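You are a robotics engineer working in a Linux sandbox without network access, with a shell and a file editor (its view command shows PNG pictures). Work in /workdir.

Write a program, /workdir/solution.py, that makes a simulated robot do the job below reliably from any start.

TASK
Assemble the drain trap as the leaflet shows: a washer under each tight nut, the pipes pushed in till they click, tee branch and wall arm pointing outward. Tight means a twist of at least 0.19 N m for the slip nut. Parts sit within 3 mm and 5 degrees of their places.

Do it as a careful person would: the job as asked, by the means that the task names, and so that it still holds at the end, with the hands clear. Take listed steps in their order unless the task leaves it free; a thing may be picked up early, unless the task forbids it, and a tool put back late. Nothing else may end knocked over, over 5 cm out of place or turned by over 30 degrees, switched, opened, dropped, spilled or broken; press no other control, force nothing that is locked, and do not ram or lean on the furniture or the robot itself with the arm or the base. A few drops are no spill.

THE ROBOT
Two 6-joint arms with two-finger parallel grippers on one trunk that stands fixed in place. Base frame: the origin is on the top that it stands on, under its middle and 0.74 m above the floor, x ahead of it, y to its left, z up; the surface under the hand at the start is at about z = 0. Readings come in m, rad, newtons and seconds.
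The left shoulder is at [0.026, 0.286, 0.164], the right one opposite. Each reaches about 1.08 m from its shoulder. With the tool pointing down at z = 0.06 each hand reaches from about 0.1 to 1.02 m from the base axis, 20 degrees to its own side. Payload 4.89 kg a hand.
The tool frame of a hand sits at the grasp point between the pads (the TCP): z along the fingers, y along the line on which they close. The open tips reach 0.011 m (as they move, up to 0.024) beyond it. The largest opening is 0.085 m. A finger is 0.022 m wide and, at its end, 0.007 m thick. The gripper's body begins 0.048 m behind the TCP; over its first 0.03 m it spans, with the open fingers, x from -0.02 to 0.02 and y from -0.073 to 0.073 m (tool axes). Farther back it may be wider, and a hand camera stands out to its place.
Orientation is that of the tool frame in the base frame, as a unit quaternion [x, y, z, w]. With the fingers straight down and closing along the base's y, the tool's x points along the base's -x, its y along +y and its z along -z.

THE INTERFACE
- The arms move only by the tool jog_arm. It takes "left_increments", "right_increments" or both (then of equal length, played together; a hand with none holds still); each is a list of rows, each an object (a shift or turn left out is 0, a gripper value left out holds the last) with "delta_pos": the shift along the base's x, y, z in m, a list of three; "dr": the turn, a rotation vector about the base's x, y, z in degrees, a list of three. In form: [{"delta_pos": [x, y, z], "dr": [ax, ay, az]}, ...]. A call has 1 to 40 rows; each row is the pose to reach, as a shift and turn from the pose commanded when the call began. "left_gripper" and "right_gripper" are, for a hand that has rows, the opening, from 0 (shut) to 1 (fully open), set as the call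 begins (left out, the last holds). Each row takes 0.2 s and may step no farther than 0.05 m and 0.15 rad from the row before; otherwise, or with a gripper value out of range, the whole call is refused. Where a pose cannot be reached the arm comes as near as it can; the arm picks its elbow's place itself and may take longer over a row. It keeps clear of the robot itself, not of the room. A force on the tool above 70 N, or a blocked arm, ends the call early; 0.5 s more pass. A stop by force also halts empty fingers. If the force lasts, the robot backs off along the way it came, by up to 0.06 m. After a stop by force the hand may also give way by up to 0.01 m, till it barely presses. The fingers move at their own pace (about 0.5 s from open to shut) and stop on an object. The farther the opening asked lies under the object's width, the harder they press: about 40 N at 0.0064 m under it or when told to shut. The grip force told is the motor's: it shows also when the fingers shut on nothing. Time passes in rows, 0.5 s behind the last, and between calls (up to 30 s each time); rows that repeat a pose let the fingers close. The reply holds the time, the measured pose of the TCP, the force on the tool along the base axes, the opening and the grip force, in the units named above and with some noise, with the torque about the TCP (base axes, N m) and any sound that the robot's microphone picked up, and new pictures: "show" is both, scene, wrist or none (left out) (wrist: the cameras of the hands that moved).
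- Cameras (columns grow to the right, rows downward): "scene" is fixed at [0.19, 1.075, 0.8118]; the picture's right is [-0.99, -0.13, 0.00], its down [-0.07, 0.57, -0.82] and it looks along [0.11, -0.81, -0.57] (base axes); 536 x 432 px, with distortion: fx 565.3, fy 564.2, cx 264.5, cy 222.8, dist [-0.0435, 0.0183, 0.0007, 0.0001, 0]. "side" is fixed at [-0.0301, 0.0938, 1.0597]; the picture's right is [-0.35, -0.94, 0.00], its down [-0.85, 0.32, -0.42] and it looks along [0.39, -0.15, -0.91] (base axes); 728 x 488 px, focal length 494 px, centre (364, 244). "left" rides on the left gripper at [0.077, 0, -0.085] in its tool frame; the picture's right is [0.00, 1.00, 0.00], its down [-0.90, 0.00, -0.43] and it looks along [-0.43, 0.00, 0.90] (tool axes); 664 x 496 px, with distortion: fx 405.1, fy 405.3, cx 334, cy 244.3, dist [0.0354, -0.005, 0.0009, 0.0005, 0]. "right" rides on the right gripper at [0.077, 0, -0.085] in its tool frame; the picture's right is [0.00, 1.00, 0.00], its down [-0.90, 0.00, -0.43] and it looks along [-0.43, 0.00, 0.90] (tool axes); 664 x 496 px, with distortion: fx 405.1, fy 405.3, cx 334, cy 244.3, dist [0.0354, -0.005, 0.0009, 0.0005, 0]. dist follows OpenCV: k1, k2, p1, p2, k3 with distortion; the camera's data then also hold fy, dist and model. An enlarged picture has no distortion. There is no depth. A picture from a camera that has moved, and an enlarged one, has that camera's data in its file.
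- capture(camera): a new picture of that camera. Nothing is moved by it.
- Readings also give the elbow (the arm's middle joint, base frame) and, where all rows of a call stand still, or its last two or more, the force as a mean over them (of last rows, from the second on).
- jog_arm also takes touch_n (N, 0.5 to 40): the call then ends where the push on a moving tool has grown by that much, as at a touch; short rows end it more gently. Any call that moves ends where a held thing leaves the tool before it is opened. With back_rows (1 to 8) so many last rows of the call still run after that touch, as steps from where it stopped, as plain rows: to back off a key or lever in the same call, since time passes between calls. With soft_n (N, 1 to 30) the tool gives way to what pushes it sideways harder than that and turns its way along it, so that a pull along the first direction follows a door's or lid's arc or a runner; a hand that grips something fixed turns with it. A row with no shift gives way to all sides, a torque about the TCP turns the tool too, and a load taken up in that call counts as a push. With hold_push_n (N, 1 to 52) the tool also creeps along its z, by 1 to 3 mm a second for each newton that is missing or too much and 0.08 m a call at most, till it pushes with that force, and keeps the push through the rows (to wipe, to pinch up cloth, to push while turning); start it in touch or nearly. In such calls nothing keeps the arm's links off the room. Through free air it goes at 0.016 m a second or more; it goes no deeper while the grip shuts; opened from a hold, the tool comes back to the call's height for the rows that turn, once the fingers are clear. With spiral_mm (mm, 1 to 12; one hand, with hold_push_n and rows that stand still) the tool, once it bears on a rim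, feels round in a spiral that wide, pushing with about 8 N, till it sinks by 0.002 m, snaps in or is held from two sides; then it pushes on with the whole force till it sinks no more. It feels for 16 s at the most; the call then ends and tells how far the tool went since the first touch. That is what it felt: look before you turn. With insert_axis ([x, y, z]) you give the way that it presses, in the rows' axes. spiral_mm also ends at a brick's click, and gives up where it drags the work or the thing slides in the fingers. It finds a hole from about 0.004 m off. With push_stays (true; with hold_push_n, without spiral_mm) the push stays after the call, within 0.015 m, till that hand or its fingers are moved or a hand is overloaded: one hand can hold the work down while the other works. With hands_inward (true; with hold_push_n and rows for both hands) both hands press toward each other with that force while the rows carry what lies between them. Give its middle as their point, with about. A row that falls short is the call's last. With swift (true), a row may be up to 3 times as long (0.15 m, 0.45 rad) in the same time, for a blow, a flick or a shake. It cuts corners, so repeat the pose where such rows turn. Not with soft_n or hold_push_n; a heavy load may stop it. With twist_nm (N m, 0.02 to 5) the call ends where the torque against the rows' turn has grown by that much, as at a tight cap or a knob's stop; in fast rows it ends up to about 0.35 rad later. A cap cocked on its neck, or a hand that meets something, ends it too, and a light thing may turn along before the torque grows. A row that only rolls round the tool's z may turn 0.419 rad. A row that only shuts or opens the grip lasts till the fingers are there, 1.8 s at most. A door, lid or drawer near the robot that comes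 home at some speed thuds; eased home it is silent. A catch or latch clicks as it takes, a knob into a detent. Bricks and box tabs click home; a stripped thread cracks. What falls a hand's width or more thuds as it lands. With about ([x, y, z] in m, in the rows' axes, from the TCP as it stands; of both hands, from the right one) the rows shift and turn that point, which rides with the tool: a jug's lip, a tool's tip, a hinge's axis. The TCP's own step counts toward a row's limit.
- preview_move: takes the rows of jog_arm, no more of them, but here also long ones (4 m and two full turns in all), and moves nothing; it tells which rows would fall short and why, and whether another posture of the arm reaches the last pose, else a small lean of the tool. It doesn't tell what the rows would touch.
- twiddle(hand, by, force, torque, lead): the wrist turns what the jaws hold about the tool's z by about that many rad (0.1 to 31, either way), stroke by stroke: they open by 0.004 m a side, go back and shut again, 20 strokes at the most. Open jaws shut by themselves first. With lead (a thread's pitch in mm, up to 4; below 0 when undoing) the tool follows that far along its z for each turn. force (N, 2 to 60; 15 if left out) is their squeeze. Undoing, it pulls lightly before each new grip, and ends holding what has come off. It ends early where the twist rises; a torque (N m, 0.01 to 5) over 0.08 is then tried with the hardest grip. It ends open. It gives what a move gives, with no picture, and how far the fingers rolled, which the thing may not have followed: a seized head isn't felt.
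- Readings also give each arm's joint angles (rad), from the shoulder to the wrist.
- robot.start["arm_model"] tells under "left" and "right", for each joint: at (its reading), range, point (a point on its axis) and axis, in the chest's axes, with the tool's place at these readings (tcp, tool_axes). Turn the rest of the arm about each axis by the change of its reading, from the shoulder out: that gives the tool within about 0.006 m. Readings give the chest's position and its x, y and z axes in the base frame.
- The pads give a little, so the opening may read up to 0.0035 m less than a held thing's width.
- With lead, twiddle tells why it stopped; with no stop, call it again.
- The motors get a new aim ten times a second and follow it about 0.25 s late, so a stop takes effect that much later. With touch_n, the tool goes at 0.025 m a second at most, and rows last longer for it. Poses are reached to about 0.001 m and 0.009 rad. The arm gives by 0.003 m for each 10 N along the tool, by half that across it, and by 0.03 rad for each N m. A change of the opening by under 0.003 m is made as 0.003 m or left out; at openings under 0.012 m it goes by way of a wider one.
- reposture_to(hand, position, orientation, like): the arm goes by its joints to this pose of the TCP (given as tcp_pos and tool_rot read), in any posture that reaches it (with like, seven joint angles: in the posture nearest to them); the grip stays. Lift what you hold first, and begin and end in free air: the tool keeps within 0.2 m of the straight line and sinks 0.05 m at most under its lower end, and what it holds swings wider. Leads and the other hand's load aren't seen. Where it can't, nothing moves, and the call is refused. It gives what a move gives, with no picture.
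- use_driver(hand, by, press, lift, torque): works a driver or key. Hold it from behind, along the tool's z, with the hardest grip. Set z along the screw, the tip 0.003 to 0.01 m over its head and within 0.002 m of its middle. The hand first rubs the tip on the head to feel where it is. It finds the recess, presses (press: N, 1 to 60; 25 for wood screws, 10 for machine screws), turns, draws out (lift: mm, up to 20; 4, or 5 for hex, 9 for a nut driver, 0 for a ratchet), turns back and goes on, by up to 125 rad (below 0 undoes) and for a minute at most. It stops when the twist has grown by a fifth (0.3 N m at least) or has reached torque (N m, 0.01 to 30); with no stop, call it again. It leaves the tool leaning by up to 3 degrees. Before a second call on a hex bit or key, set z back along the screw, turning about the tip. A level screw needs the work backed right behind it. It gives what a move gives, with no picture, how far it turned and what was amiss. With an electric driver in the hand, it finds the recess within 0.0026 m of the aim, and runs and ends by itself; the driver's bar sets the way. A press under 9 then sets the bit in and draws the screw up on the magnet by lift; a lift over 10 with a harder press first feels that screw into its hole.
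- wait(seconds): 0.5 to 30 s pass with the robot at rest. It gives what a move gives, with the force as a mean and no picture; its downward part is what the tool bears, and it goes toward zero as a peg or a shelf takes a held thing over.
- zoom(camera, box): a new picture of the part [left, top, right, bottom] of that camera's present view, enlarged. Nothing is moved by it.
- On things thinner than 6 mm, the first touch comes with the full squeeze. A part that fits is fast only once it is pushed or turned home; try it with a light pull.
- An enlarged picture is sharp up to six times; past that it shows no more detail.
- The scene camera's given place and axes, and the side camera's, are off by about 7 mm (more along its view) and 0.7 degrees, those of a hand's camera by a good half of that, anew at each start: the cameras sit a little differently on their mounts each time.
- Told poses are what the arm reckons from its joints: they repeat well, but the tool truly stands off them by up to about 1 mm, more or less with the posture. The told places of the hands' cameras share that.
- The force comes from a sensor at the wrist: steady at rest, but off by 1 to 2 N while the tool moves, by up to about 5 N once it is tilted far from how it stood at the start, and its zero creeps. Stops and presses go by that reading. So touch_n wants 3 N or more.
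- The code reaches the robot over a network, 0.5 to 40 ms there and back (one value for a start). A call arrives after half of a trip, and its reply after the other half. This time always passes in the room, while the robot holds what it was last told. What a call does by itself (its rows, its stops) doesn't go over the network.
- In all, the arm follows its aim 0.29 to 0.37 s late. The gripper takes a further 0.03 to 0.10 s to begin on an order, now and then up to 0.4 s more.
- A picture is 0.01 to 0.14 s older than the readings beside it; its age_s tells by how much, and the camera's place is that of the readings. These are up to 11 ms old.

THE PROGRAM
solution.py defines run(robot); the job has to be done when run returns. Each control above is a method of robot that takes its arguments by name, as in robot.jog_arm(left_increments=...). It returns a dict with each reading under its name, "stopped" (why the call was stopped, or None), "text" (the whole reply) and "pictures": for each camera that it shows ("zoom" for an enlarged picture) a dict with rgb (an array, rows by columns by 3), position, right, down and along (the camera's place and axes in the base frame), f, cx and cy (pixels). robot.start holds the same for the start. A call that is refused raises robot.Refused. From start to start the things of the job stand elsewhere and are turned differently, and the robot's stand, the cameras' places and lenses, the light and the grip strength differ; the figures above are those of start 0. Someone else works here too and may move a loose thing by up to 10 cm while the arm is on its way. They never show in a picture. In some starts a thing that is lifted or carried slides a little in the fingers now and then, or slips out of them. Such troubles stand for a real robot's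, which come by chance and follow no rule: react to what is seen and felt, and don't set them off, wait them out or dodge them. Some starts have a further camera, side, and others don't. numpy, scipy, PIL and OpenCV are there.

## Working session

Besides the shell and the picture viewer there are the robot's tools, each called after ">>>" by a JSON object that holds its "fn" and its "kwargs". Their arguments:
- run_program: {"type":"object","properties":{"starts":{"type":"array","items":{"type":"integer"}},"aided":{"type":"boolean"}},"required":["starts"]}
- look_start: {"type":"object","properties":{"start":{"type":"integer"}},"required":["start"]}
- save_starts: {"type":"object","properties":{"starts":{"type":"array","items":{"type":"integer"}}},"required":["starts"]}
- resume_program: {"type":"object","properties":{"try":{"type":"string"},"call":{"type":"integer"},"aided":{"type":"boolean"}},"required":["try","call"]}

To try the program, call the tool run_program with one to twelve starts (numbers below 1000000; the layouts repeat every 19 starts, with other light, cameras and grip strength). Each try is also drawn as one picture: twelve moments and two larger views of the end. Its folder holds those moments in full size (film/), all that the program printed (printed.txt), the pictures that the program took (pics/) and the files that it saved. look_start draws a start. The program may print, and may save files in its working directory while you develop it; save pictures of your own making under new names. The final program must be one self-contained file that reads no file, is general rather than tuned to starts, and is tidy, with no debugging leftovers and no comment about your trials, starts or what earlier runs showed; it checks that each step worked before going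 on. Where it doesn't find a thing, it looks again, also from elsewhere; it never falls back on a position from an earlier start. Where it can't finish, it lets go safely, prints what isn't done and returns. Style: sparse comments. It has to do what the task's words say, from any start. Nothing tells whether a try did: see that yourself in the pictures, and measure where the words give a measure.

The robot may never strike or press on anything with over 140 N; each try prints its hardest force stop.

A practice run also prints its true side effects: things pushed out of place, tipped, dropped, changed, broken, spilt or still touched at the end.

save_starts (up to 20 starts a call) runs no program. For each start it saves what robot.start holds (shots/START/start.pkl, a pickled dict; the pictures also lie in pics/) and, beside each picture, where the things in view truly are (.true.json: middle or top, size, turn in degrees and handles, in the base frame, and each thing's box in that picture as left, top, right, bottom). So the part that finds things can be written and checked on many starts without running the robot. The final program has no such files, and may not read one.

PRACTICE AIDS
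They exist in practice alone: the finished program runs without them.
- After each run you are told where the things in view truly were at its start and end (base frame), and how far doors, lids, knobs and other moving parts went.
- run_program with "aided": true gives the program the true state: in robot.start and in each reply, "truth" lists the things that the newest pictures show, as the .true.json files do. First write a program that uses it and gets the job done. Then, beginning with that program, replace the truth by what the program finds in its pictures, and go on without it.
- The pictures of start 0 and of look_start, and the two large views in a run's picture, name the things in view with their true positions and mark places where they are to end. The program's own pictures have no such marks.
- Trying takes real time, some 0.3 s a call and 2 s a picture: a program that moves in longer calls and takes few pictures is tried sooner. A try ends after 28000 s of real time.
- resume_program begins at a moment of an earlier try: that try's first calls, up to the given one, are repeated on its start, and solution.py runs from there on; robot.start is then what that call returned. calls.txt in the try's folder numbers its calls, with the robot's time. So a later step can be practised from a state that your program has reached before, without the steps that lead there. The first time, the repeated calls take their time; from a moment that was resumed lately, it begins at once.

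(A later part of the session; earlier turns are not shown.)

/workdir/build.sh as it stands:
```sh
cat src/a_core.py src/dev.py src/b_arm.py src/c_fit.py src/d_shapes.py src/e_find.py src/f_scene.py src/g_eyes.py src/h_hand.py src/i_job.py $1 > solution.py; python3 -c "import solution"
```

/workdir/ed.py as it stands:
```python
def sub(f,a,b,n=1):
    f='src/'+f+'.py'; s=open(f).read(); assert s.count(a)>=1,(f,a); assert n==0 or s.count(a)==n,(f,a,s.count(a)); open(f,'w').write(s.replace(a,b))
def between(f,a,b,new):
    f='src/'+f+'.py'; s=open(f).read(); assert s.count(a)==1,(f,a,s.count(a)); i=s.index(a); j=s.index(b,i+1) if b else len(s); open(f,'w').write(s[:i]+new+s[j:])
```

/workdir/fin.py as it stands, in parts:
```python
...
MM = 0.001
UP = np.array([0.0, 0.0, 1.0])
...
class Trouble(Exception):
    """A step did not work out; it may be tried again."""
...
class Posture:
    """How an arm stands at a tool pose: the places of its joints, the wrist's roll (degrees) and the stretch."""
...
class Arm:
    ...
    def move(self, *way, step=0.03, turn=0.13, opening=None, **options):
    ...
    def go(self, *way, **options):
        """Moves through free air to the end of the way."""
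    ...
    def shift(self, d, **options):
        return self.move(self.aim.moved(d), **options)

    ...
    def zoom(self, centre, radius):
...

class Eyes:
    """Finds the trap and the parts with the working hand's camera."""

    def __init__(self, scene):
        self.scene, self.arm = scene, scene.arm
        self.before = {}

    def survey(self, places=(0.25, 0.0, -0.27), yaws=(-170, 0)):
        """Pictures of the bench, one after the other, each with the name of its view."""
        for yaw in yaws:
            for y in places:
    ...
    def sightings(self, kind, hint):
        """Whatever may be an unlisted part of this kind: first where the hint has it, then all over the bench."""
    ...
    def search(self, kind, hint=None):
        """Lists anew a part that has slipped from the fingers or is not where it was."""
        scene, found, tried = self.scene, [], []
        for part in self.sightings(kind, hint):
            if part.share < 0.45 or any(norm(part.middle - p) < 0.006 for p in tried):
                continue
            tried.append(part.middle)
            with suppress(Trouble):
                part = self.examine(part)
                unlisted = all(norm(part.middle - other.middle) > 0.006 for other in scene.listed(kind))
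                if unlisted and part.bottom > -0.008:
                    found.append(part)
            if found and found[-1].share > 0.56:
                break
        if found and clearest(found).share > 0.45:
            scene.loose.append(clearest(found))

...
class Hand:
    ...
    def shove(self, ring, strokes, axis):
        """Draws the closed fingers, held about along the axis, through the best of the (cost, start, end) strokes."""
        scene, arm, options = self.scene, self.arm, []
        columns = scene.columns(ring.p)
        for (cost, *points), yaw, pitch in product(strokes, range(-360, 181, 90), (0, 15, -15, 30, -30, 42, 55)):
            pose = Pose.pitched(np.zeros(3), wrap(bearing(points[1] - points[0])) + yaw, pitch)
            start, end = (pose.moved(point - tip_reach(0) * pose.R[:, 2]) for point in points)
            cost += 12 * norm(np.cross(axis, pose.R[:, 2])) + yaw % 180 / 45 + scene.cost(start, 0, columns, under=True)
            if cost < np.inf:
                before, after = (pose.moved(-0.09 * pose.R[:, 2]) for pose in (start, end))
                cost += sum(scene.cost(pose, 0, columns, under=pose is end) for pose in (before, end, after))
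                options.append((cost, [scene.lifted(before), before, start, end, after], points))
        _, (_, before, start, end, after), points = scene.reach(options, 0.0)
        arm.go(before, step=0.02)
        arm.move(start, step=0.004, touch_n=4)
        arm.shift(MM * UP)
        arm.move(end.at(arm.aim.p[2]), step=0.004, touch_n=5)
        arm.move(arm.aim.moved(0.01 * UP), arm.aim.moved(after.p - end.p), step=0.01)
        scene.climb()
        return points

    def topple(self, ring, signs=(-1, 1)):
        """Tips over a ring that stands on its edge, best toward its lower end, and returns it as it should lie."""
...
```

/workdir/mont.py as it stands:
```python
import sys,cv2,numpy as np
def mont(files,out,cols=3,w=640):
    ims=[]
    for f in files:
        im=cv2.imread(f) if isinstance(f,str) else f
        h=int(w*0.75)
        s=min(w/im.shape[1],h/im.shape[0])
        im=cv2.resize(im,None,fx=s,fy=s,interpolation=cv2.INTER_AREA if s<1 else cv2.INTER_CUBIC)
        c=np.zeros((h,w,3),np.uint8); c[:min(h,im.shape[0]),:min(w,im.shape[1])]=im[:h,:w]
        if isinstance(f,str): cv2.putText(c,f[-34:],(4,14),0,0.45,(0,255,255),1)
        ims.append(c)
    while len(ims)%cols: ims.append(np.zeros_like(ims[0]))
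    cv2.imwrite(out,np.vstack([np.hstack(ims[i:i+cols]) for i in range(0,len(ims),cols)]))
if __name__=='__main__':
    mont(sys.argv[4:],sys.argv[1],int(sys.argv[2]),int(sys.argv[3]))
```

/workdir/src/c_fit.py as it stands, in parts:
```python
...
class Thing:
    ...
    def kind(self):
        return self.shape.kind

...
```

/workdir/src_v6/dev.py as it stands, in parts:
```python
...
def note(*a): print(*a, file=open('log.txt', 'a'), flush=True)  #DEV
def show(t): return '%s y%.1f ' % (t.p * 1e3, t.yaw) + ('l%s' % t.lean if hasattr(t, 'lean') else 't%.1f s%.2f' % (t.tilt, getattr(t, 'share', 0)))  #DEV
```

View /workdir/runs/036_start9/film.png

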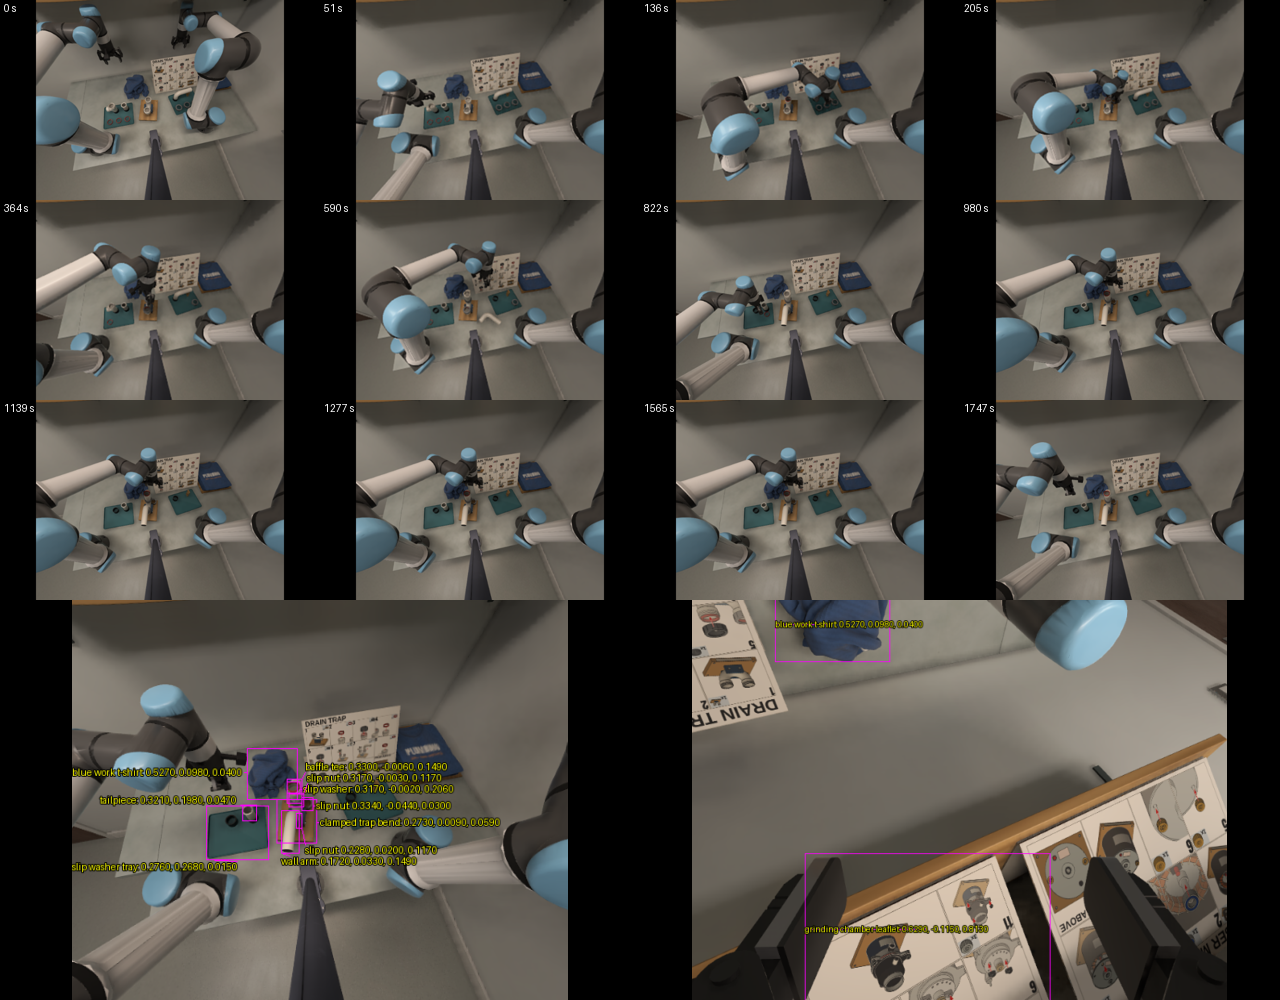

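```bash
cd /workdir && cat > x6.py <<'EOF'


def run(robot):
    import json
    r = robot.start
    R = Rot.from_quat(r['left_tool_rot']).as_matrix()
    print(r['left_tcp_pos'], r['left_wrist_force'], r['left_grip_width'])
    for k in range(3):
        rows = [{'delta_pos': (R[:, 2] * 0.004 * (i + 1)).tolist()} for i in range(22 if k == 0 else 2)]
        r = robot.jog_arm(left_increments=rows, touch_n=4)
        print(r['left_tcp_pos'], r['left_wrist_force'], r['left_torque'], r['stopped'])
        if k == 0:
            robot.capture(camera='left'); robot.zoom(camera='scene', box=[250, 100, 400, 220])
EOF
bash build.sh x6.py
```

```text
(no output)
```

>>> {"fn": "resume_program", "kwargs": {"try": "036_start9", "call": 565, "aided": true}}

```text
start 9: the program ran to its end; ended at 1000 s after 5 calls; force stops 0; side effects: trap tee is still touched; picture: runs/037_start9/film.png
truly, at the start (base frame, m): clamped trap bend middle [0.273, 0.008, 0.059], turned 167.0 degrees; slip washer middle [0.228, 0.34, 0.009], turned -90.0 degrees; slip washer middle [0.228, 0.268, 0.009], turned -90.0 degrees; slip washer middle [0.228, 0.196, 0.009], turned -90.0 degrees; slip nut middle [0.241, -0.251, 0.014], turned -82.0 degrees; slip nut middle [0.252, -0.329, 0.014], turned -82.0 degrees; baffle tee middle [0.321, 0.301, 0.059], turned -90.0 degrees; wall arm middle [0.343, -0.304, 0.059], turned -82.0 degrees; slip nut middle [0.263, -0.408, 0.014], turned -82.0 degrees; tailpiece middle [0.321, 0.198, 0.047], turned -90.0 degrees; drain trap leaflet middle [0.53, -0.289, 0.133], turned -88.0 degrees; blue work t-shirt middle [0.527, 0.098, 0.04], its own corners (two of the hem, then the upper outer ends) [[0.41, 0.108, 0.002], [0.538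, 0.117, 0.002], [0.426, -0.006, 0.002], [0.454, 0.169, 0.001]], the middle of its top edge [0.661, 0.074, 0.005], 13% lying open; slip washer tray middle [0.276, 0.268, 0.015], turned -90.0 degrees; folded work t-shirt middle [0.529, -0.671, 0.037], turned -89.0 degrees; folded work t-shirt middle [0.546, -0.666, 0.017], turned -91.0 degrees; shirt board middle [0.535, -0.667, 0.004], turned -90.0 degrees
truly, at the end (base frame, m): clamped trap bend middle [0.273, 0.009, 0.059], turned 166.0 degrees; slip washer middle [0.317, -0.002, 0.206], turned -16.0 degrees; slip washer middle [0.228, 0.019, 0.12], turned -111.0 degrees; slip washer middle [0.317, -0.003, 0.12], turned -91.0 degrees; slip nut middle [0.317, -0.003, 0.117], turned -52.0 degrees; slip nut middle [0.228, 0.02, 0.117], turned -138.0 degrees; baffle tee middle [0.33, -0.006, 0.149], turned 167.0 degrees; wall arm middle [0.172, 0.033, 0.149], turned 166.0 degrees; slip nut middle [0.334, -0.044, 0.03], turned -52.0 degrees; tailpiece middle [0.321, 0.198, 0.047], turned -90.0 degrees; blue work t-shirt middle [0.527, 0.098, 0.04], its own corners (two of the hem, then the upper outer ends) [[0.41, 0.108, 0.002], [0.538, 0.117, 0.002], [0.426, -0.006, 0.002], [0.454, 0.169, 0.001]], the middle of its top edge [0.661, 0.074, 0.005], 13% lying open; slip nut tray middle [0.295, -0.323, 0.038], turned -82.0 degrees; drain trap leaflet middle [0.53, -0.289, 0.133], turned -88.0 degrees; slip washer tray middle [0.276, 0.268, 0.015], turned -90.0 degrees; grinding chamber leaflet middle [0.629, -0.115, 0.813], turned -90.0 degrees
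[0.3288, -0.0736, 0.1382] [0.6, -0.8, 0.2] 0.0
[0.3325, -0.0559, 0.0704] [0.3, -2.0, -0.3] [0.22, 0.04, 0.02] stopped in row 20 (left hand): the force on the tool changed by as much as was asked; the commanded pose now lies on the row's line, as far along as the tool got
[0.3328, -0.0556, 0.0696] [-0.4, -2.9, -0.5] [0.31, -0.05, -0.02] stopped in row 2 (left hand): the force on the tool changed by as much as was asked; the commanded pose now lies on the row's line, as far along as the tool got
[0.3326, -0.0555, 0.0691] [0.3, -3.4, 0.1] [0.33, 0.05, 0.0] stopped in row 2 (left hand): the force on the tool changed by as much as was asked; the commanded pose now lies on the row's line, as far along as the tool got
```

```bash
cd /workdir && cat > u2.py <<'EOF'
from ed import *
sub('h_hand', '''        arm.move(start, step=0.004, touch_n=4)
        arm.shift(MM * UP)
''', '''        arm.move(start, step=0.004, touch_n=4)
        if arm.pose.p[2] > start.p[2] + 0.008:
            scene.balked.append(Posture(arm, start).wrist)
            note(' blocked', show(start), show(arm.pose))  #DEV
            arm.go(before, step=0.01)
            raise Trouble(f'the fingers cannot get at the {ring.kind.name}')
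        arm.shift(MM * UP)
''')
sub('g_eyes', '''

class Eyes:''', '''

def doubtful_last(sightings):
    doubtful = []
    for part in sightings:
        if part.share > 0.45:
            yield part
        elif part.share > 0.3:
            doubtful.append(part)
    yield from sorted(doubtful, key=lambda part: -part.share)[:4]


class Eyes:''')
sub('g_eyes', '''        for part in self.sightings(kind, hint):
            if part.share < 0.45 or any(''', '''        for part in doubtful_last(self.sightings(kind, hint)):
            if any(''')
EOF
python3 u2.py && bash build.sh x5.py
```

```text
(no output)
```

>>> {"fn": "run_program", "kwargs": {"starts": [5,9,2,6], "aided": true}}

```text
start 5: the program ran to its end; ended at 1531 s after 824 calls; force stops 0; side effects: none; picture: runs/038_start5/film.png
truly, at the start (base frame, m): clamped trap bend middle [0.309, -0.004, 0.059], turned -91.0 degrees; slip washer middle [0.231, 0.331, 0.009], turned -94.0 degrees; slip washer middle [0.226, 0.259, 0.009], turned -94.0 degrees; slip washer middle [0.221, 0.188, 0.009], turned -94.0 degrees; slip nut middle [0.236, -0.244, 0.014], turned -92.0 degrees; slip nut middle [0.233, -0.323, 0.014], turned -92.0 degrees; baffle tee middle [0.321, 0.286, 0.059], turned -94.0 degrees; wall arm middle [0.327, -0.315, 0.059], turned -92.0 degrees; slip nut middle [0.23, -0.402, 0.014], turned -92.0 degrees; tailpiece middle [0.314, 0.183, 0.047], turned -94.0 degrees; drain trap leaflet middle [0.523, -0.295, 0.133], turned -88.0 degrees; blue work t-shirt middle [0.527, 0.098, 0.04], its own corners (two of the hem, then the upper outer ends) [[0.41, 0.108, 0.002], [0.538, 0.117, 0.002], [0.426, -0.006, 0.002], [0.454, 0.169, 0.001]], the middle of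 its top edge [0.661, 0.074, 0.005], 13% lying open; slip nut tray middle [0.277, -0.325, 0.038], turned -92.0 degrees; slip washer tray middle [0.274, 0.256, 0.015], turned -94.0 degrees
truly, at the end (base frame, m): clamped trap bend middle [0.306, -0.003, 0.059], turned -90.0 degrees; slip washer middle [0.306, 0.043, 0.206], turned -101.0 degrees; slip washer middle [0.306, -0.048, 0.12], turned -124.0 degrees; slip washer middle [0.306, 0.044, 0.12], turned -94.0 degrees; slip nut middle [0.306, 0.043, 0.117], turned -86.0 degrees; slip nut middle [0.306, -0.049, 0.117], turned -106.0 degrees; baffle tee middle [0.306, 0.057, 0.149], turned -90.0 degrees; wall arm middle [0.305, -0.107, 0.149], turned -91.0 degrees; slip nut middle [0.306, 0.043, 0.203], turned -70.0 degrees; tailpiece middle [0.306, 0.043, 0.223], turned -88.0 degrees; slip washer tray middle [0.274, 0.256, 0.015], turned -94.0 degrees; blue work t-shirt middle [0.527, 0.098, 0.04], its own corners (two of the hem, then the upper outer ends) [[0.41, 0.108, 0.002], [0.538, 0.117, 0.002], [0.426, -0.006, 0.002], [0.454, 0.169, 0.001]], the middle of its top edge [0.661, 0.074, 0.005], 13% lying open; grinding chamber leaflet middle [0.629, -0.115, 0.813], turned -90.0 degrees

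start 9: the program ran to its end; ended at 2784 s after 1477 calls; force stops 0; side effects: none; picture: runs/038_start9/film.png
truly, at the start (base frame, m): clamped trap bend middle [0.273, 0.008, 0.059], turned 167.0 degrees; slip washer middle [0.228, 0.34, 0.009], turned -90.0 degrees; slip washer middle [0.228, 0.268, 0.009], turned -90.0 degrees; slip washer middle [0.228, 0.196, 0.009], turned -90.0 degrees; slip nut middle [0.241, -0.251, 0.014], turned -82.0 degrees; slip nut middle [0.252, -0.329, 0.014], turned -82.0 degrees; baffle tee middle [0.321, 0.301, 0.059], turned -90.0 degrees; wall arm middle [0.343, -0.304, 0.059], turned -82.0 degrees; slip nut middle [0.263, -0.408, 0.014], turned -82.0 degrees; tailpiece middle [0.321, 0.198, 0.047], turned -90.0 degrees; drain trap leaflet middle [0.53, -0.289, 0.133], turned -88.0 degrees; blue work t-shirt middle [0.527, 0.098, 0.04], its own corners (two of the hem, then the upper outer ends) [[0.41, 0.108, 0.002], [0.538, 0.117, 0.002], [0.426, -0.006, 0.002], [0.454, 0.169, 0.001]], the middle of its top edge [0.661, 0.074, 0.005], 13% lying open; slip washer tray middle [0.276, 0.268, 0.015], turned -90.0 degrees; folded work t-shirt middle [0.529, -0.671, 0.037], turned -89.0 degrees; folded work t-shirt middle [0.546, -0.666, 0.017], turned -91.0 degrees; shirt board middle [0.535, -0.667, 0.004], turned -90.0 degrees
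truly, at the end (base frame, m): clamped trap bend middle [0.271, 0.01, 0.059], turned 166.0 degrees; slip washer middle [0.228, 0.34, 0.009], turned -90.0 degrees; slip washer middle [0.227, 0.021, 0.12], turned -111.0 degrees; slip washer middle [0.316, -0.001, 0.12], turned -100.0 degrees; slip nut middle [0.316, -0.002, 0.117], turned 114.0 degrees; slip nut middle [0.252, -0.329, 0.014], turned -82.0 degrees; baffle tee middle [0.329, -0.005, 0.149], turned 166.0 degrees; wall arm middle [0.091, -0.334, 0.019], turned -169.0 degrees; slip nut middle [0.227, 0.021, 0.117], turned -145.0 degrees; tailpiece middle [0.321, 0.198, 0.047], turned -90.0 degrees; slip washer tray middle [0.276, 0.268, 0.015], turned -90.0 degrees; blue work t-shirt middle [0.527, 0.098, 0.04], its own corners (two of the hem, then the upper outer ends) [[0.41, 0.108, 0.002], [0.538, 0.117, 0.002], [0.426, -0.006, 0.002], [0.454, 0.169, 0.001]], the middle of its top edge [0.661, 0.074, 0.005], 13% lying open; grinding chamber leaflet middle [0.629, -0.115, 0.813], turned -90.0 degrees
Stopped: the wall arm is not to be found. Not done: wall arm, washer on the tee, nut on the tee, tailpiece.

start 2: the program ran to its end; ended at 2521 s after 1329 calls; force stops 0; side effects: none; picture: runs/038_start2/film.png
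truly, at the start (base frame, m): clamped trap bend middle [0.252, -0.009, 0.059], turned 80.0 degrees; slip washer middle [0.231, 0.332, 0.009], turned -80.0 degrees; slip washer middle [0.243, 0.261, 0.009], turned -80.0 degrees; slip washer middle [0.255, 0.19, 0.009], turned -80.0 degrees; slip nut middle [0.242, -0.247, 0.014], turned -88.0 degrees; slip nut middle [0.244, -0.325, 0.014], turned -88.0 degrees; baffle tee middle [0.329, 0.31, 0.059], turned -80.0 degrees; wall arm middle [0.338, -0.31, 0.059], turned -88.0 degrees; slip nut middle [0.247, -0.404, 0.014], turned -88.0 degrees; tailpiece middle [0.346, 0.207, 0.047], turned -80.0 degrees; drain trap leaflet middle [0.512, -0.265, 0.133], turned -90.0 degrees; blue work t-shirt middle [0.527, 0.098, 0.04], its own corners (two of the hem, then the upper outer ends) [[0.41, 0.108, 0.002], [0.538, 0.117, 0.002], [0.426, -0.006, 0.002], [0.454, 0.169, 0.001]], the middle of its top edge [0.661, 0.074, 0.005], 13% lying open; slip nut tray middle [0.288, -0.324, 0.038], turned -88.0 degrees; slip washer tray middle [0.29, 0.269, 0.015], turned -80.0 degrees; grinding chamber leaflet middle [0.629, -0.115, 0.813], turned -90.0 degrees
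truly, at the end (base frame, m): clamped trap bend middle [0.25, -0.008, 0.059], turned 80.0 degrees; slip washer middle [0.23, 0.332, 0.009], turned -80.0 degrees; slip washer middle [0.258, 0.037, 0.12], turned 89.0 degrees; slip washer middle [0.241, -0.054, 0.12], turned -115.0 degrees; slip nut middle [0.241, -0.054, 0.117], turned -46.0 degrees; slip nut middle [0.258, 0.037, 0.117], turned -104.0 degrees; baffle tee middle [0.239, -0.067, 0.149], turned 79.0 degrees; wall arm middle [0.476, 0.167, 0.038], turned 29.0 degrees; slip nut middle [0.247, -0.404, 0.014], turned -88.0 degrees; tailpiece middle [0.346, 0.208, 0.047], turned -81.0 degrees; slip washer tray middle [0.29, 0.269, 0.015], turned -80.0 degrees; blue work t-shirt middle [0.528, 0.098, 0.04], its own corners (two of the hem, then the upper outer ends) [[0.41, 0.108, 0.002], [0.538, 0.117, 0.002], [0.426, -0.012, 0.002], [0.454, 0.169, 0.001]], the middle of its top edge [0.661, 0.075, 0.005], 13% lying open; grinding chamber leaflet middle [0.629, -0.115, 0.813], turned -90.0 degrees
Stopped: the wall arm is not to be found. Not done: wall arm, washer on the tee, nut on the tee, tailpiece.

start 6: the program ran to its end; ended at 597 s after 426 calls; force stops 0; side effects: none; picture: runs/038_start6/film.png
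truly, at the start (base frame, m): clamped trap bend middle [0.212, -0.051, 0.059], turned 94.0 degrees; slip washer middle [0.25, 0.291, 0.009], turned -90.0 degrees; slip washer middle [0.25, 0.219, 0.009], turned -90.0 degrees; slip washer middle [0.251, 0.147, 0.009], turned -90.0 degrees; slip nut middle [0.234, -0.249, 0.014], turned -92.0 degrees; slip nut middle [0.232, -0.328, 0.014], turned -92.0 degrees; baffle tee middle [0.343, 0.253, 0.059], turned -90.0 degrees; wall arm middle [0.326, -0.319, 0.059], turned -92.0 degrees; slip nut middle [0.23, -0.407, 0.014], turned -92.0 degrees; tailpiece middle [0.344, 0.15, 0.047], turned -90.0 degrees; drain trap leaflet middle [0.516, -0.32, 0.133], turned -96.0 degrees; blue work t-shirt middle [0.527, 0.049, 0.04], its own corners (two of the hem, then the upper outer ends) [[0.41, 0.059, 0.002], [0.538, 0.067, 0.002], [0.427, -0.055, 0.002], [0.454, 0.119, 0.001]], the middle of its top edge [0.661, 0.025, 0.005], 13% lying open; slip nut tray middle [0.276, -0.329, 0.038], turned -92.0 degrees; folded work t-shirt middle [0.529, -0.721, 0.037], turned -89.0 degrees; folded work t-shirt middle [0.546, -0.716, 0.017], turned -91.0 degrees; shirt board middle [0.535, -0.717, 0.004], turned -90.0 degrees
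truly, at the end (base frame, m): clamped trap bend middle [0.212, -0.051, 0.059], turned 94.0 degrees; slip washer middle [0.25, 0.291, 0.009], turned -90.0 degrees; slip washer middle [0.25, 0.219, 0.009], turned -90.0 degrees; slip washer middle [0.7, -0.128, 0.022], turned 5.0 degrees; slip nut middle [0.234, -0.249, 0.014], turned -92.0 degrees; slip nut middle [0.232, -0.328, 0.014], turned -92.0 degrees; baffle tee middle [0.343, 0.253, 0.059], turned -90.0 degrees; wall arm middle [0.326, -0.319, 0.059], turned -92.0 degrees; slip nut middle [0.23, -0.407, 0.014], turned -92.0 degrees; tailpiece middle [0.344, 0.15, 0.047], turned -90.0 degrees; slip washer tray middle [0.298, 0.219, 0.015], turned -90.0 degrees; blue work t-shirt middle [0.527, 0.049, 0.04], its own corners (two of the hem, then the upper outer ends) [[0.41, 0.059, 0.002], [0.538, 0.067, 0.002], [0.427, -0.055, 0.002], [0.454, 0.119, 0.001]], the middle of its top edge [0.661, 0.025, 0.005], 13% lying open; grinding chamber leaflet middle [0.629, -0.165, 0.813], turned -90.0 degrees
Stopped: the washer is not to be found. Not done: washer on A, nut on A, washer on B, nut on B, tee, room for the wall arm, wall arm, washer on the tee, nut on the tee, tailpiece.
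```

```bash
cd /workdir; grep -c SLIP runs/03[68]_*/log.txt; for s in 9 2 6; do echo "### $s"; n=$(grep -n SLIP runs/038_start$s/log.txt | tail -1 | cut -d: -f1); tail -n +$n runs/038_start$s/log.txt | grep -vE "glance" | cut -c1-190 | head -32; done
```

```text
runs/036_start1/log.txt:3
runs/036_start12/log.txt:4
runs/036_start17/log.txt:2
runs/036_start5/log.txt:2
runs/036_start9/log.txt:5
runs/038_start2/log.txt:5
runs/038_start5/log.txt:6
runs/038_start6/log.txt:1
runs/038_start9/log.txt:3
### 9
SLIP wall arm [207.3 -28.8 226.1] y-168.7 l[-0.2  0.1]
TROUBLE t765 the arm was stopped on its way
  examined wall arm [ 400.4 -175.6  111.7] y-83.9 t37.3 s0.42
  examined wall arm [ 414.2 -303.5   12.6] y96.1 t31.1 s0.55
  examined wall arm [200.  -68.3  50.9] y-15.1 t13.2 s0.19
  examined wall arm [ 402.4 -196.    85.3] y-84.6 t28.5 s0.55
  examined wall arm [315.1 204.9  76.4] y24.4 t5.1 s0.20
  examined wall arm [201.7 151.7  99.4] y1.0 t3.5 s0.23
  examined wall arm [ 157.3 -281.4   52.6] y-166.6 t42.0 s0.28
TRUTH wall arm 1/1 real 138 [((91, -334, 19), 336)]
 board [271.6   9.9 119.2] y165.8 t0.0 s0.92
take wall arm [ 403.7 -185.7  160.1] y-86.0 l[36.  -5.2] part [ 398.9 -193.6   85.2] y-83.5 t29.3 s0.57
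take wall arm [ 400.6 -183.9   74.2] y-85.2 l[36.2 -6.8] part [ 397.5 -193.7   85.2] y-83.6 t29.3 s0.14
TROUBLE t943 the wall arm is not to be found
  examined wall arm [ 407.5 -251.8   55.9] y-83.6 t19.4 s0.37
  examined wall arm [ 399.7 -193.1  113.3] y-82.9 t40.1 s0.38
  examined wall arm [ 398.4 -159.9  118.4] y-83.6 t37.0 s0.39
  examined wall arm [ 412.  -303.    29.3] y94.9 t23.7 s0.55
  examined wall arm [ 411.6 -304.1   69.1] y98.9 t40.5 s0.37
  examined wall arm [269.7  58.8 132.9] y13.8 t98.4 s0.41
  examined wall arm [336.2 151.  109.3] y-177.2 t15.5 s0.25
  examined wall arm [ 156.  -270.6   92.8] y69.2 t76.7 s0.27
TRUTH wall arm 0/1 real 146 [((91, -334, 19), 999)]
 board [271.5  10.1 119.2] y165.8 t0.0 s0.79
TROUBLE t1130 the wall arm is not to be found
  examined wall arm [ 400.2 -159.3   95.8] y-84.4 t23.4 s0.39
  examined wall arm [360.3  72.8  97.9] y166.9 t3.6 s0.18
  examined wall arm [ 405.1 -225.4  118.2] y-82.7 t35.7 s0.36
  examined wall arm [ 411.2 -292.    26.5] y96.5 t28.7 s0.54
  examined wall arm [300.6 -98.9  60.7] y163.9 t27.2 s0.26
  examined wall arm [197.7 -69.5  49.5] y-13.9 t15.5 s0.26
  examined wall arm [333.9  43.2 139.3] y85.4 t90.7 s0.40
### 2
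SLIP wall arm [266.4  94.5 224.8] y79.7 l[-0.  -0.2]
TROUBLE t1213 the arm was stopped on its way
  examined wall arm [407.6 166.4  26.2] y28.6 t116.4 s0.61
TRUTH wall arm 1/1 real 38 []
 board [247.9  -7.4 118.8] y79.9 t0.0 s0.96
take wall arm [427.7 138.  193.9] y-61.0 l[-42.3  -8.3] part [406.4 167.1  26.3] y28.5 t116.0 s0.30
TROUBLE t1273 the wall arm is not to be found
  examined wall arm [411.5 162.9  59.3] y31.1 t59.9 s0.36
  examined wall arm [ 335.7 -138.6  209.3] y-112.2 t95.2 s0.36
  examined wall arm [400.7 154.  106.5] y133.3 t47.6 s0.28
  examined wall arm [ 432.  -453.1   11.4] y89.6 t8.5 s0.47
  examined wall arm [309.3   4.6  34.1] y-100.7 t10.2 s0.29
  examined wall arm [ 283.7 -117.2   65.2] y79.6 t5.4 s0.26
  examined wall arm [ 245.9 -184.2  146.2] y-34.2 t91.3 s0.40
  examined wall arm [ 432.8 -326.5   15.3] y-90.2 t0.8 s0.51
  examined wall arm [298.5 -12.3 152.2] y-75.1 t94.3 s0.50
  examined wall arm [466.1  64.   76.9] y-43.6 t68.4 s0.40
  examined wall arm [407.2 166.1  26.2] y28.7 t116.5 s0.57
TRUTH wall arm 1/1 real 165 []
 board [247.6  -7.8 118.8] y79.9 t0.0 s0.94
take wall arm [427.2 137.8 193.9] y-61.2 l[-42.5  -8.5] part [407.1 165.9  25.6] y28.3 t115.4 s0.29
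TROUBLE t1498 the wall arm is not to be found
  examined wall arm [411.2 163.   58.2] y31.1 t60.1 s0.35
  examined wall arm [ 321.1 -151.4  151.6] y-88.6 t90.1 s0.40
  examined wall arm [ 432.2 -429.     4.9] y89.9 t2.6 s0.45
  examined wall arm [ 288.1 -105.6   38.7] y79.7 t6.2 s0.40
  examined wall arm [ 431.6 -426.9   56.4] y89.7 t10.6 s0.38
  examined wall arm [ 334.6 -178.5  164.6] y-93.3 t93.0 s0.32
  examined wall arm [ 236.1 -162.5  142.7] y-93.7 t89.1 s0.33
  examined wall arm [407.3 166.1  26.2] y28.8 t116.8 s0.64
TRUTH wall arm 1/1 real 142 []
 board [247.7  -7.5 118.8] y79.9 t0.0 s0.87
### 6
SLIP washer [ 244.6 -119.2  165.5] y-60.0 l[ 0.2 -0.1]
TROUBLE t123 the arm was stopped on its way
TRUTH washer 2/3 real 19 [((700, -128, 22), 567)]
TROUBLE t165 the washer is not to be found
TRUTH washer 2/3 real 20 [((700, -128, 22), 567)]
TROUBLE t206 the washer is not to be found
TRUTH washer 2/3 real 21 [((700, -128, 22), 567)]
TROUBLE t247 the washer is not to be found
TRUTH washer 2/3 real 20 [((700, -128, 22), 567)]
TROUBLE t288 the washer is not to be found
TRUTH washer 2/3 real 19 [((700, -128, 22), 567)]
TROUBLE t328 the washer is not to be found
TRUTH washer 2/3 real 19 [((700, -128, 22), 567)]
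TROUBLE t369 the washer is not to be found
TRUTH washer 2/3 real 20 [((700, -128, 22), 567)]
TROUBLE t409 the washer is not to be found
  examined washer [ 198.1 -104.5  209.3] y-89.9 t64.2 s0.10
TRUTH washer 2/3 real 28 [((700, -128, 22), 567)]
TROUBLE t458 the washer is not to be found
  examined washer [215.3 -81.9 187.4] y0.3 t91.3 s0.14
TRUTH washer 2/3 real 27 [((700, -128, 22), 567)]
TROUBLE t506 the washer is not to be found
  examined washer [214.4 -80.9 191. ] y-0.3 t90.5 s0.10
TRUTH washer 2/3 real 27 [((700, -128, 22), 567)]
TROUBLE t554 the washer is not to be found
TRUTH washer 2/3 real 19 [((700, -128, 22), 567)]
TROUBLE t593 the washer is not to be found
Traceback (most recent call last):
  File "solution.py", line 2084, in run
    job.attempt(*steps[0][1:])
    ~~~~~~~~~~~^^^^^^^^^^^^^^^
  File "solution.py", line 2054, in attempt
```

```bash
cd /workdir && for d in runs/030_* runs/033_* runs/034_* runs/036_* runs/038_*; do [ -f $d/log.txt ] && grep -H -B2 -E "^  ! t.*(slip|left|lost|gone)" $d/log.txt | grep -E "closed|  ! " | cut -c1-230; done | sed 's#runs/##; s#/log.txt##' | head -40
```

```text
030_start100:  ! t500 None | stopped in row 3 (left hand): the held thing left the tool; the commanded pose is now the measured one [231.3 331.2  33.3] y-30.1 l[ 7.9 14.2]
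034_start125- closed [257.6 196.3  30.8] y-45.2 l[-0.1  0. ] 42.9 [-0.3  0.4  0.2] 38.1
034_start125:  ! t121 thud | stopped in row 6 (left hand): the held thing left the tool; the commanded pose is now the measured one [232.9  74.3 165.8] y-52.8 l[ 0.4 -0.3]
034_start125- closed [230.3 110.4  25.2] y-88.7 l[-0.5 -0.5] 43.2 [-0.   0.1  0.5] 38.6
034_start125:  ! t167 thud | stopped in row 8 (left hand): the held thing left the tool; the commanded pose is now the measured one [229.9 110.9 165.4] y-88.7 l[-0.8 -0.3]
036_start12- closed [198.3 189.3  39.4] y-126.2 l[-25.1  24.8] 50.0 [0.2 2.2 1.3] 35.6
036_start12:  ! t590 None | stopped in row 7 (left hand): the held thing left the tool; the commanded pose is now the measured one [198.6 189.4  74.5] y-126.2 l[-25.   24.8]
036_start12:  ! t865 None | stopped in row 3 (left hand): it sank and bears again, or is held from two sides; the commanded pose is now the measured one [206.3 -29.7 146.1] y-29.0 l[32.1 58.6]
036_start9:  ! t691 None | stopped in row 3 (left hand): it sank and bears again, or is held from two sides; the commanded pose is now the measured one [231.6  32.4 146.3] y70.0 l[-63.5  21.3]
038_start2- closed [316.5 125.5  32. ] y-142.5 l[17.9  3.9] 43.2 [-0.1 -0.3  0.1] 41.9
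038_start2:  ! t404 None | stopped in row 18 (left hand): the held thing left the tool; the commanded pose is now the measured one [278.  -17.9 175.4] y-70.0 l[-0.3  0.1]
038_start2- closed [330.2 296.4 114.3] y-122.9 l[0.1 0.1] 48.4 [-0.2 -0.   0.1] 43.8
038_start2:  ! t642 None | stopped in row 20 (left hand): the held thing left the tool; the commanded pose is now the measured one [296.   46.1 259.2] y1.9 l[-0.   0.3]
```

```bash
cd /workdir && awk '$2>1225 && $2<1275' runs/038_start2/calls.txt | grep -E "zoom|capture" | tr '\n' ';'; echo; awk '$2>765 && $2<925' runs/038_start9/calls.txt | grep -E "zoom|capture" | tr '\n' ';'; echo; n=$(grep -n SLIP runs/038_start9/log.txt | tail -1 | cut -d: -f1); tail -n +$n runs/038_start9/log.txt | head -28 | cut -c1-140; cat runs/038_start2/pics/$(ls runs/038_start2/pics | grep json | tail -1) | head -c 600; cat tools.py | head -60
```

```text
675 1233.7 s capture;676 1235.1 s zoom;677 1238.6 s zoom;678 1242.1 s zoom;681 1245.9 s capture;682 1247.1 s zoom;685 1254.8 s zoom;688 1260.0 s zoom;689 1263.5 s capture;690 1263.5 s capture;693 1267.3 s capture;696 1272.8 s zoom;
440 775.2 s zoom;443 778.8 s capture;444 780.2 s zoom;447 788.2 s zoom;450 793.4 s zoom;453 801.7 s capture;454 803.2 s zoom;455 806.8 s zoom;456 810.5 s zoom;457 811.0 s zoom;460 816.7 s capture;461 818.2 s zoom;462 818.7 s zoom;466 827.0 s capture;467 828.5 s zoom;470 837.5 s capture;471 839.0 s zoom;472 842.6 s zoom;473 846.5 s zoom;474 850.4 s zoom;475 850.8 s zoom;478 855.2 s zoom;481 860.4 s zoom;484 866.9 s zoom;487 872.1 s zoom;490 875.6 s capture;491 877.1 s zoom;492 881.0 s zoom;495 884.9 s zoom;498 890.1 s zoom;501 899.0 s zoom;504 904.2 s zoom;507 907.3 s zoom;510 912.5 s zoom;513 918.3 s zoom;516 923.5 s zoom;
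SLIP wall arm [207.3 -28.8 226.1] y-168.7 l[-0.2  0.1]
TROUBLE t765 the arm was stopped on its way
  glance wall arm 1 [226.4  21.  185.2] y165.8 t0.0 s0.00 -> [239.4  22.6 198.9] y173.5 t9.9 s0.19
  glance wall arm 1 [ 408.7 -172.    30. ] y90.0 t90.0 s0.00 -> [ 379.5 -136.7  106.5] y-78.3 t35.2 s0.62
  examined wall arm [ 400.4 -175.6  111.7] y-83.9 t37.3 s0.42
  glance wall arm 1 [ 158.1 -366.6   30. ] y90.0 t90.0 s0.00 -> [ 141.7 -287.7   19.9] y-168.6 t90.2 s0.94
  glance wall arm 1 [ 394.1 -186.6   30. ] y90.0 t90.0 s0.00 -> [ 377.2 -233.7  116.1] y80.1 t37.8 s0.41
  glance wall arm 1 [ 168.8 -296.8   95.6] y-66.0 t0.0 s0.31 -> [ 162.2 -299.2   80.3] y-66.3 t3.4 s0.27
  glance wall arm 1 [ 168.9 -302.2   94.2] y-64.8 t0.0 s0.30 -> [ 168.5 -301.3   75.5] y-78.6 t9.7 s0.30
  glance wall arm 1 [189.7 150.4  93.6] y0.1 t0.0 s0.35 -> [200.1 149.8  90.2] y0.8 t2.9 s0.36
  glance wall arm 1 [334.7 150.8  93.6] y-179.9 t0.0 s0.37 -> [339.7 146.6  80.3] y179.5 t1.4 s0.33
  glance wall arm 1 [413.5 -70.8  30. ] y90.0 t90.0 s0.00 -> [321.5  65.6  42.4] y-51.2 t49.8 s0.19
  glance wall arm 1 [ 177.6 -381.6   30. ] y90.0 t90.0 s0.00 -> [ 141.5 -287.7   19. ] y-168.7 t89.4 s0.90
  glance wall arm 1 [ 394.1 -208.9   30. ] y90.0 t90.0 s0.00 -> [ 374.4 -266.7   72.2] y85.9 t31.4 s0.58
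  glance wall arm 1 [ 440.3 -401.1   30. ] y90.0 t90.0 s0.00 -> [ 388.5 -279.8   48.2] y-58.0 t53.8 s0.29
  glance wall arm 1 [ 444.3 -175.    93.2] y60.5 t0.0 s0.28 -> [ 444.3 -174.3   85.3] y69.1 t2.1 s0.27
  glance wall arm 1 [190.9 -70.2  91.7] y-20.1 t0.0 s0.29 -> [198.1 -62.7  67. ] y-13.4 t6.5 s0.52
  examined wall arm [ 414.2 -303.5   12.6] y96.1 t31.1 s0.55
  examined wall arm [200.  -68.3  50.9] y-15.1 t13.2 s0.19
  glance wall arm 1 [ 170.3 -313.5   30. ] y90.0 t90.0 s0.00 -> [  54.5 -219.9   73.6] y4.1 t41.7 s0.34
  glance wall arm 1 [309.  179.2  94.5] y29.3 t0.0 s0.35 -> [320.3 198.2  89. ] y32.6 t2.0 s0.40
  examined wall arm [ 402.4 -196.    85.3] y-84.6 t28.5 s0.55
  examined wall arm [315.1 204.9  76.4] y24.4 t5.1 s0.20
  examined wall arm [201.7 151.7  99.4] y1.0 t3.5 s0.23
  examined wall arm [ 157.3 -281.4   52.6] y-166.6 t42.0 s0.28
TRUTH wall arm 1/1 real 138 [((91, -334, 19), 336)]
 board [271.6   9.9 119.2] y165.8 t0.0 s0.92
take wall arm [ 403.7 -185.7  160.1] y-86.0 l[36.  -5.2] part [ 398.9 -193.6   85.2] y-83.5 t29.3 s0.57
{"position": [0.3824, 0.2431, 0.2062], "right": [0.895, 0.3978, -0.2019], "down": [0.3258, -0.2738, 0.9049], "along": [0.3046, -0.8757, -0.3747], "f": 412.0, "cx": 334.2, "cy": 245.7, "age_s": 0.018}import json,sys,glob,os,pickle
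import numpy as np, cv2
exec(open('/workdir/src/a_core.py').read())
def load(f, mount=np.zeros(6), width=0.085):
    d=json.load(open(f.replace('.png','.json'))); d['rgb']=cv2.imread(f.replace('.json','.png'))[:,:,::-1].copy()
    p=Picture(d, mount, None); R=p.told_R@CAM_AXES.T
    p.fingers=Fingers(Pose.of(p.told_p-R@CAM_AT,R,0),width)
    return p
def ray(p,uv):
    n=(np.array(uv,float)-p.c)/p.f
    if p.dist is not None:
        n=cv2.undistortPoints(np.array([[uv]],float),np.array([[p.f[0],0,p.c[0]],[0,p.f[1],p.c[1]],[0,0,1]]),p.dist)[0,0]
    return unit(p.R@np.array([*n,1]))
def tri(*obs):
    A=np.zeros((3,3));b=np.zeros(3)
    for p,uv in obs:
        d=ray(p,uv);M=np.eye(3)-np.outer(d,d);A+=M;b+=M@p.p
    return np.linalg.solve(A,b)
def onplane(p,uv,ax,val):
    d=ray(p,uv); return p.p+d*(val-p.p[ax])/d[ax]
for f in ('c_fit','d_shapes','e_find'): exec(open(f'/workdir/src/{f}.py').read())
def unwrap(pic,c,axis,r0,r1,h=0,n=720,res=0.05):
    F=frame_of(axis); a=np.linspace(0,2*np.pi,n,endpoint=False); r=np.arange(r0,r1,res*MM)
    out=np.cos(a)[:,None]*F[:,0]+np.sin(a)[:,None]*F[:,1]
    return sample(pic.rgb,pic.project(c+h*F[:,2]+r[:,None,None]*out[None]))
def truths(s):
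    T={}
    for f in glob.glob(f'/workdir/shots/{s%19}/pics/*.true.json'):
        for t in json.load(open(f))['things']: T[(t['name'],tuple(t['centre']))]=t
    out={}
    for t in T.values(): out.setdefault(t['name'],[]).append(t)
    return out
def draw(fit, k=None, zoom=1):
    out=[]; i=0
    for s in fit.sights:
        im=np.clip((s.pic.rgb/255.)**0.7*255,0,255).astype(np.uint8)[:,:,::-1].copy()
        g=fit.good[i:i+len(s.uv)]; i+=len(s.uv)
        prev=[o for o in out if o[0] is s.pic]
        if prev: im=prev[0][1]
        else: out.append((s.pic,im))
        for uv,ok in zip(s.uv,g): cv2.circle(im,tuple(int(v*16) for v in uv),22,(0,255,0) if ok else (255,0,255),-1,cv2.LINE_AA,4)
    return [o[1] for o in out]
def parts(fit):
    b=np.concatenate([s.thing.shape.block[s.use] for s in fit.sights])
    return ' '.join('%d:%d/%d'%(k,fit.good[b==k].sum(),(b==k).sum()) for k in np.unique(b))
from mont import mont
np.set_printoptions(suppress=True,linewidth=200,precision=2)
```

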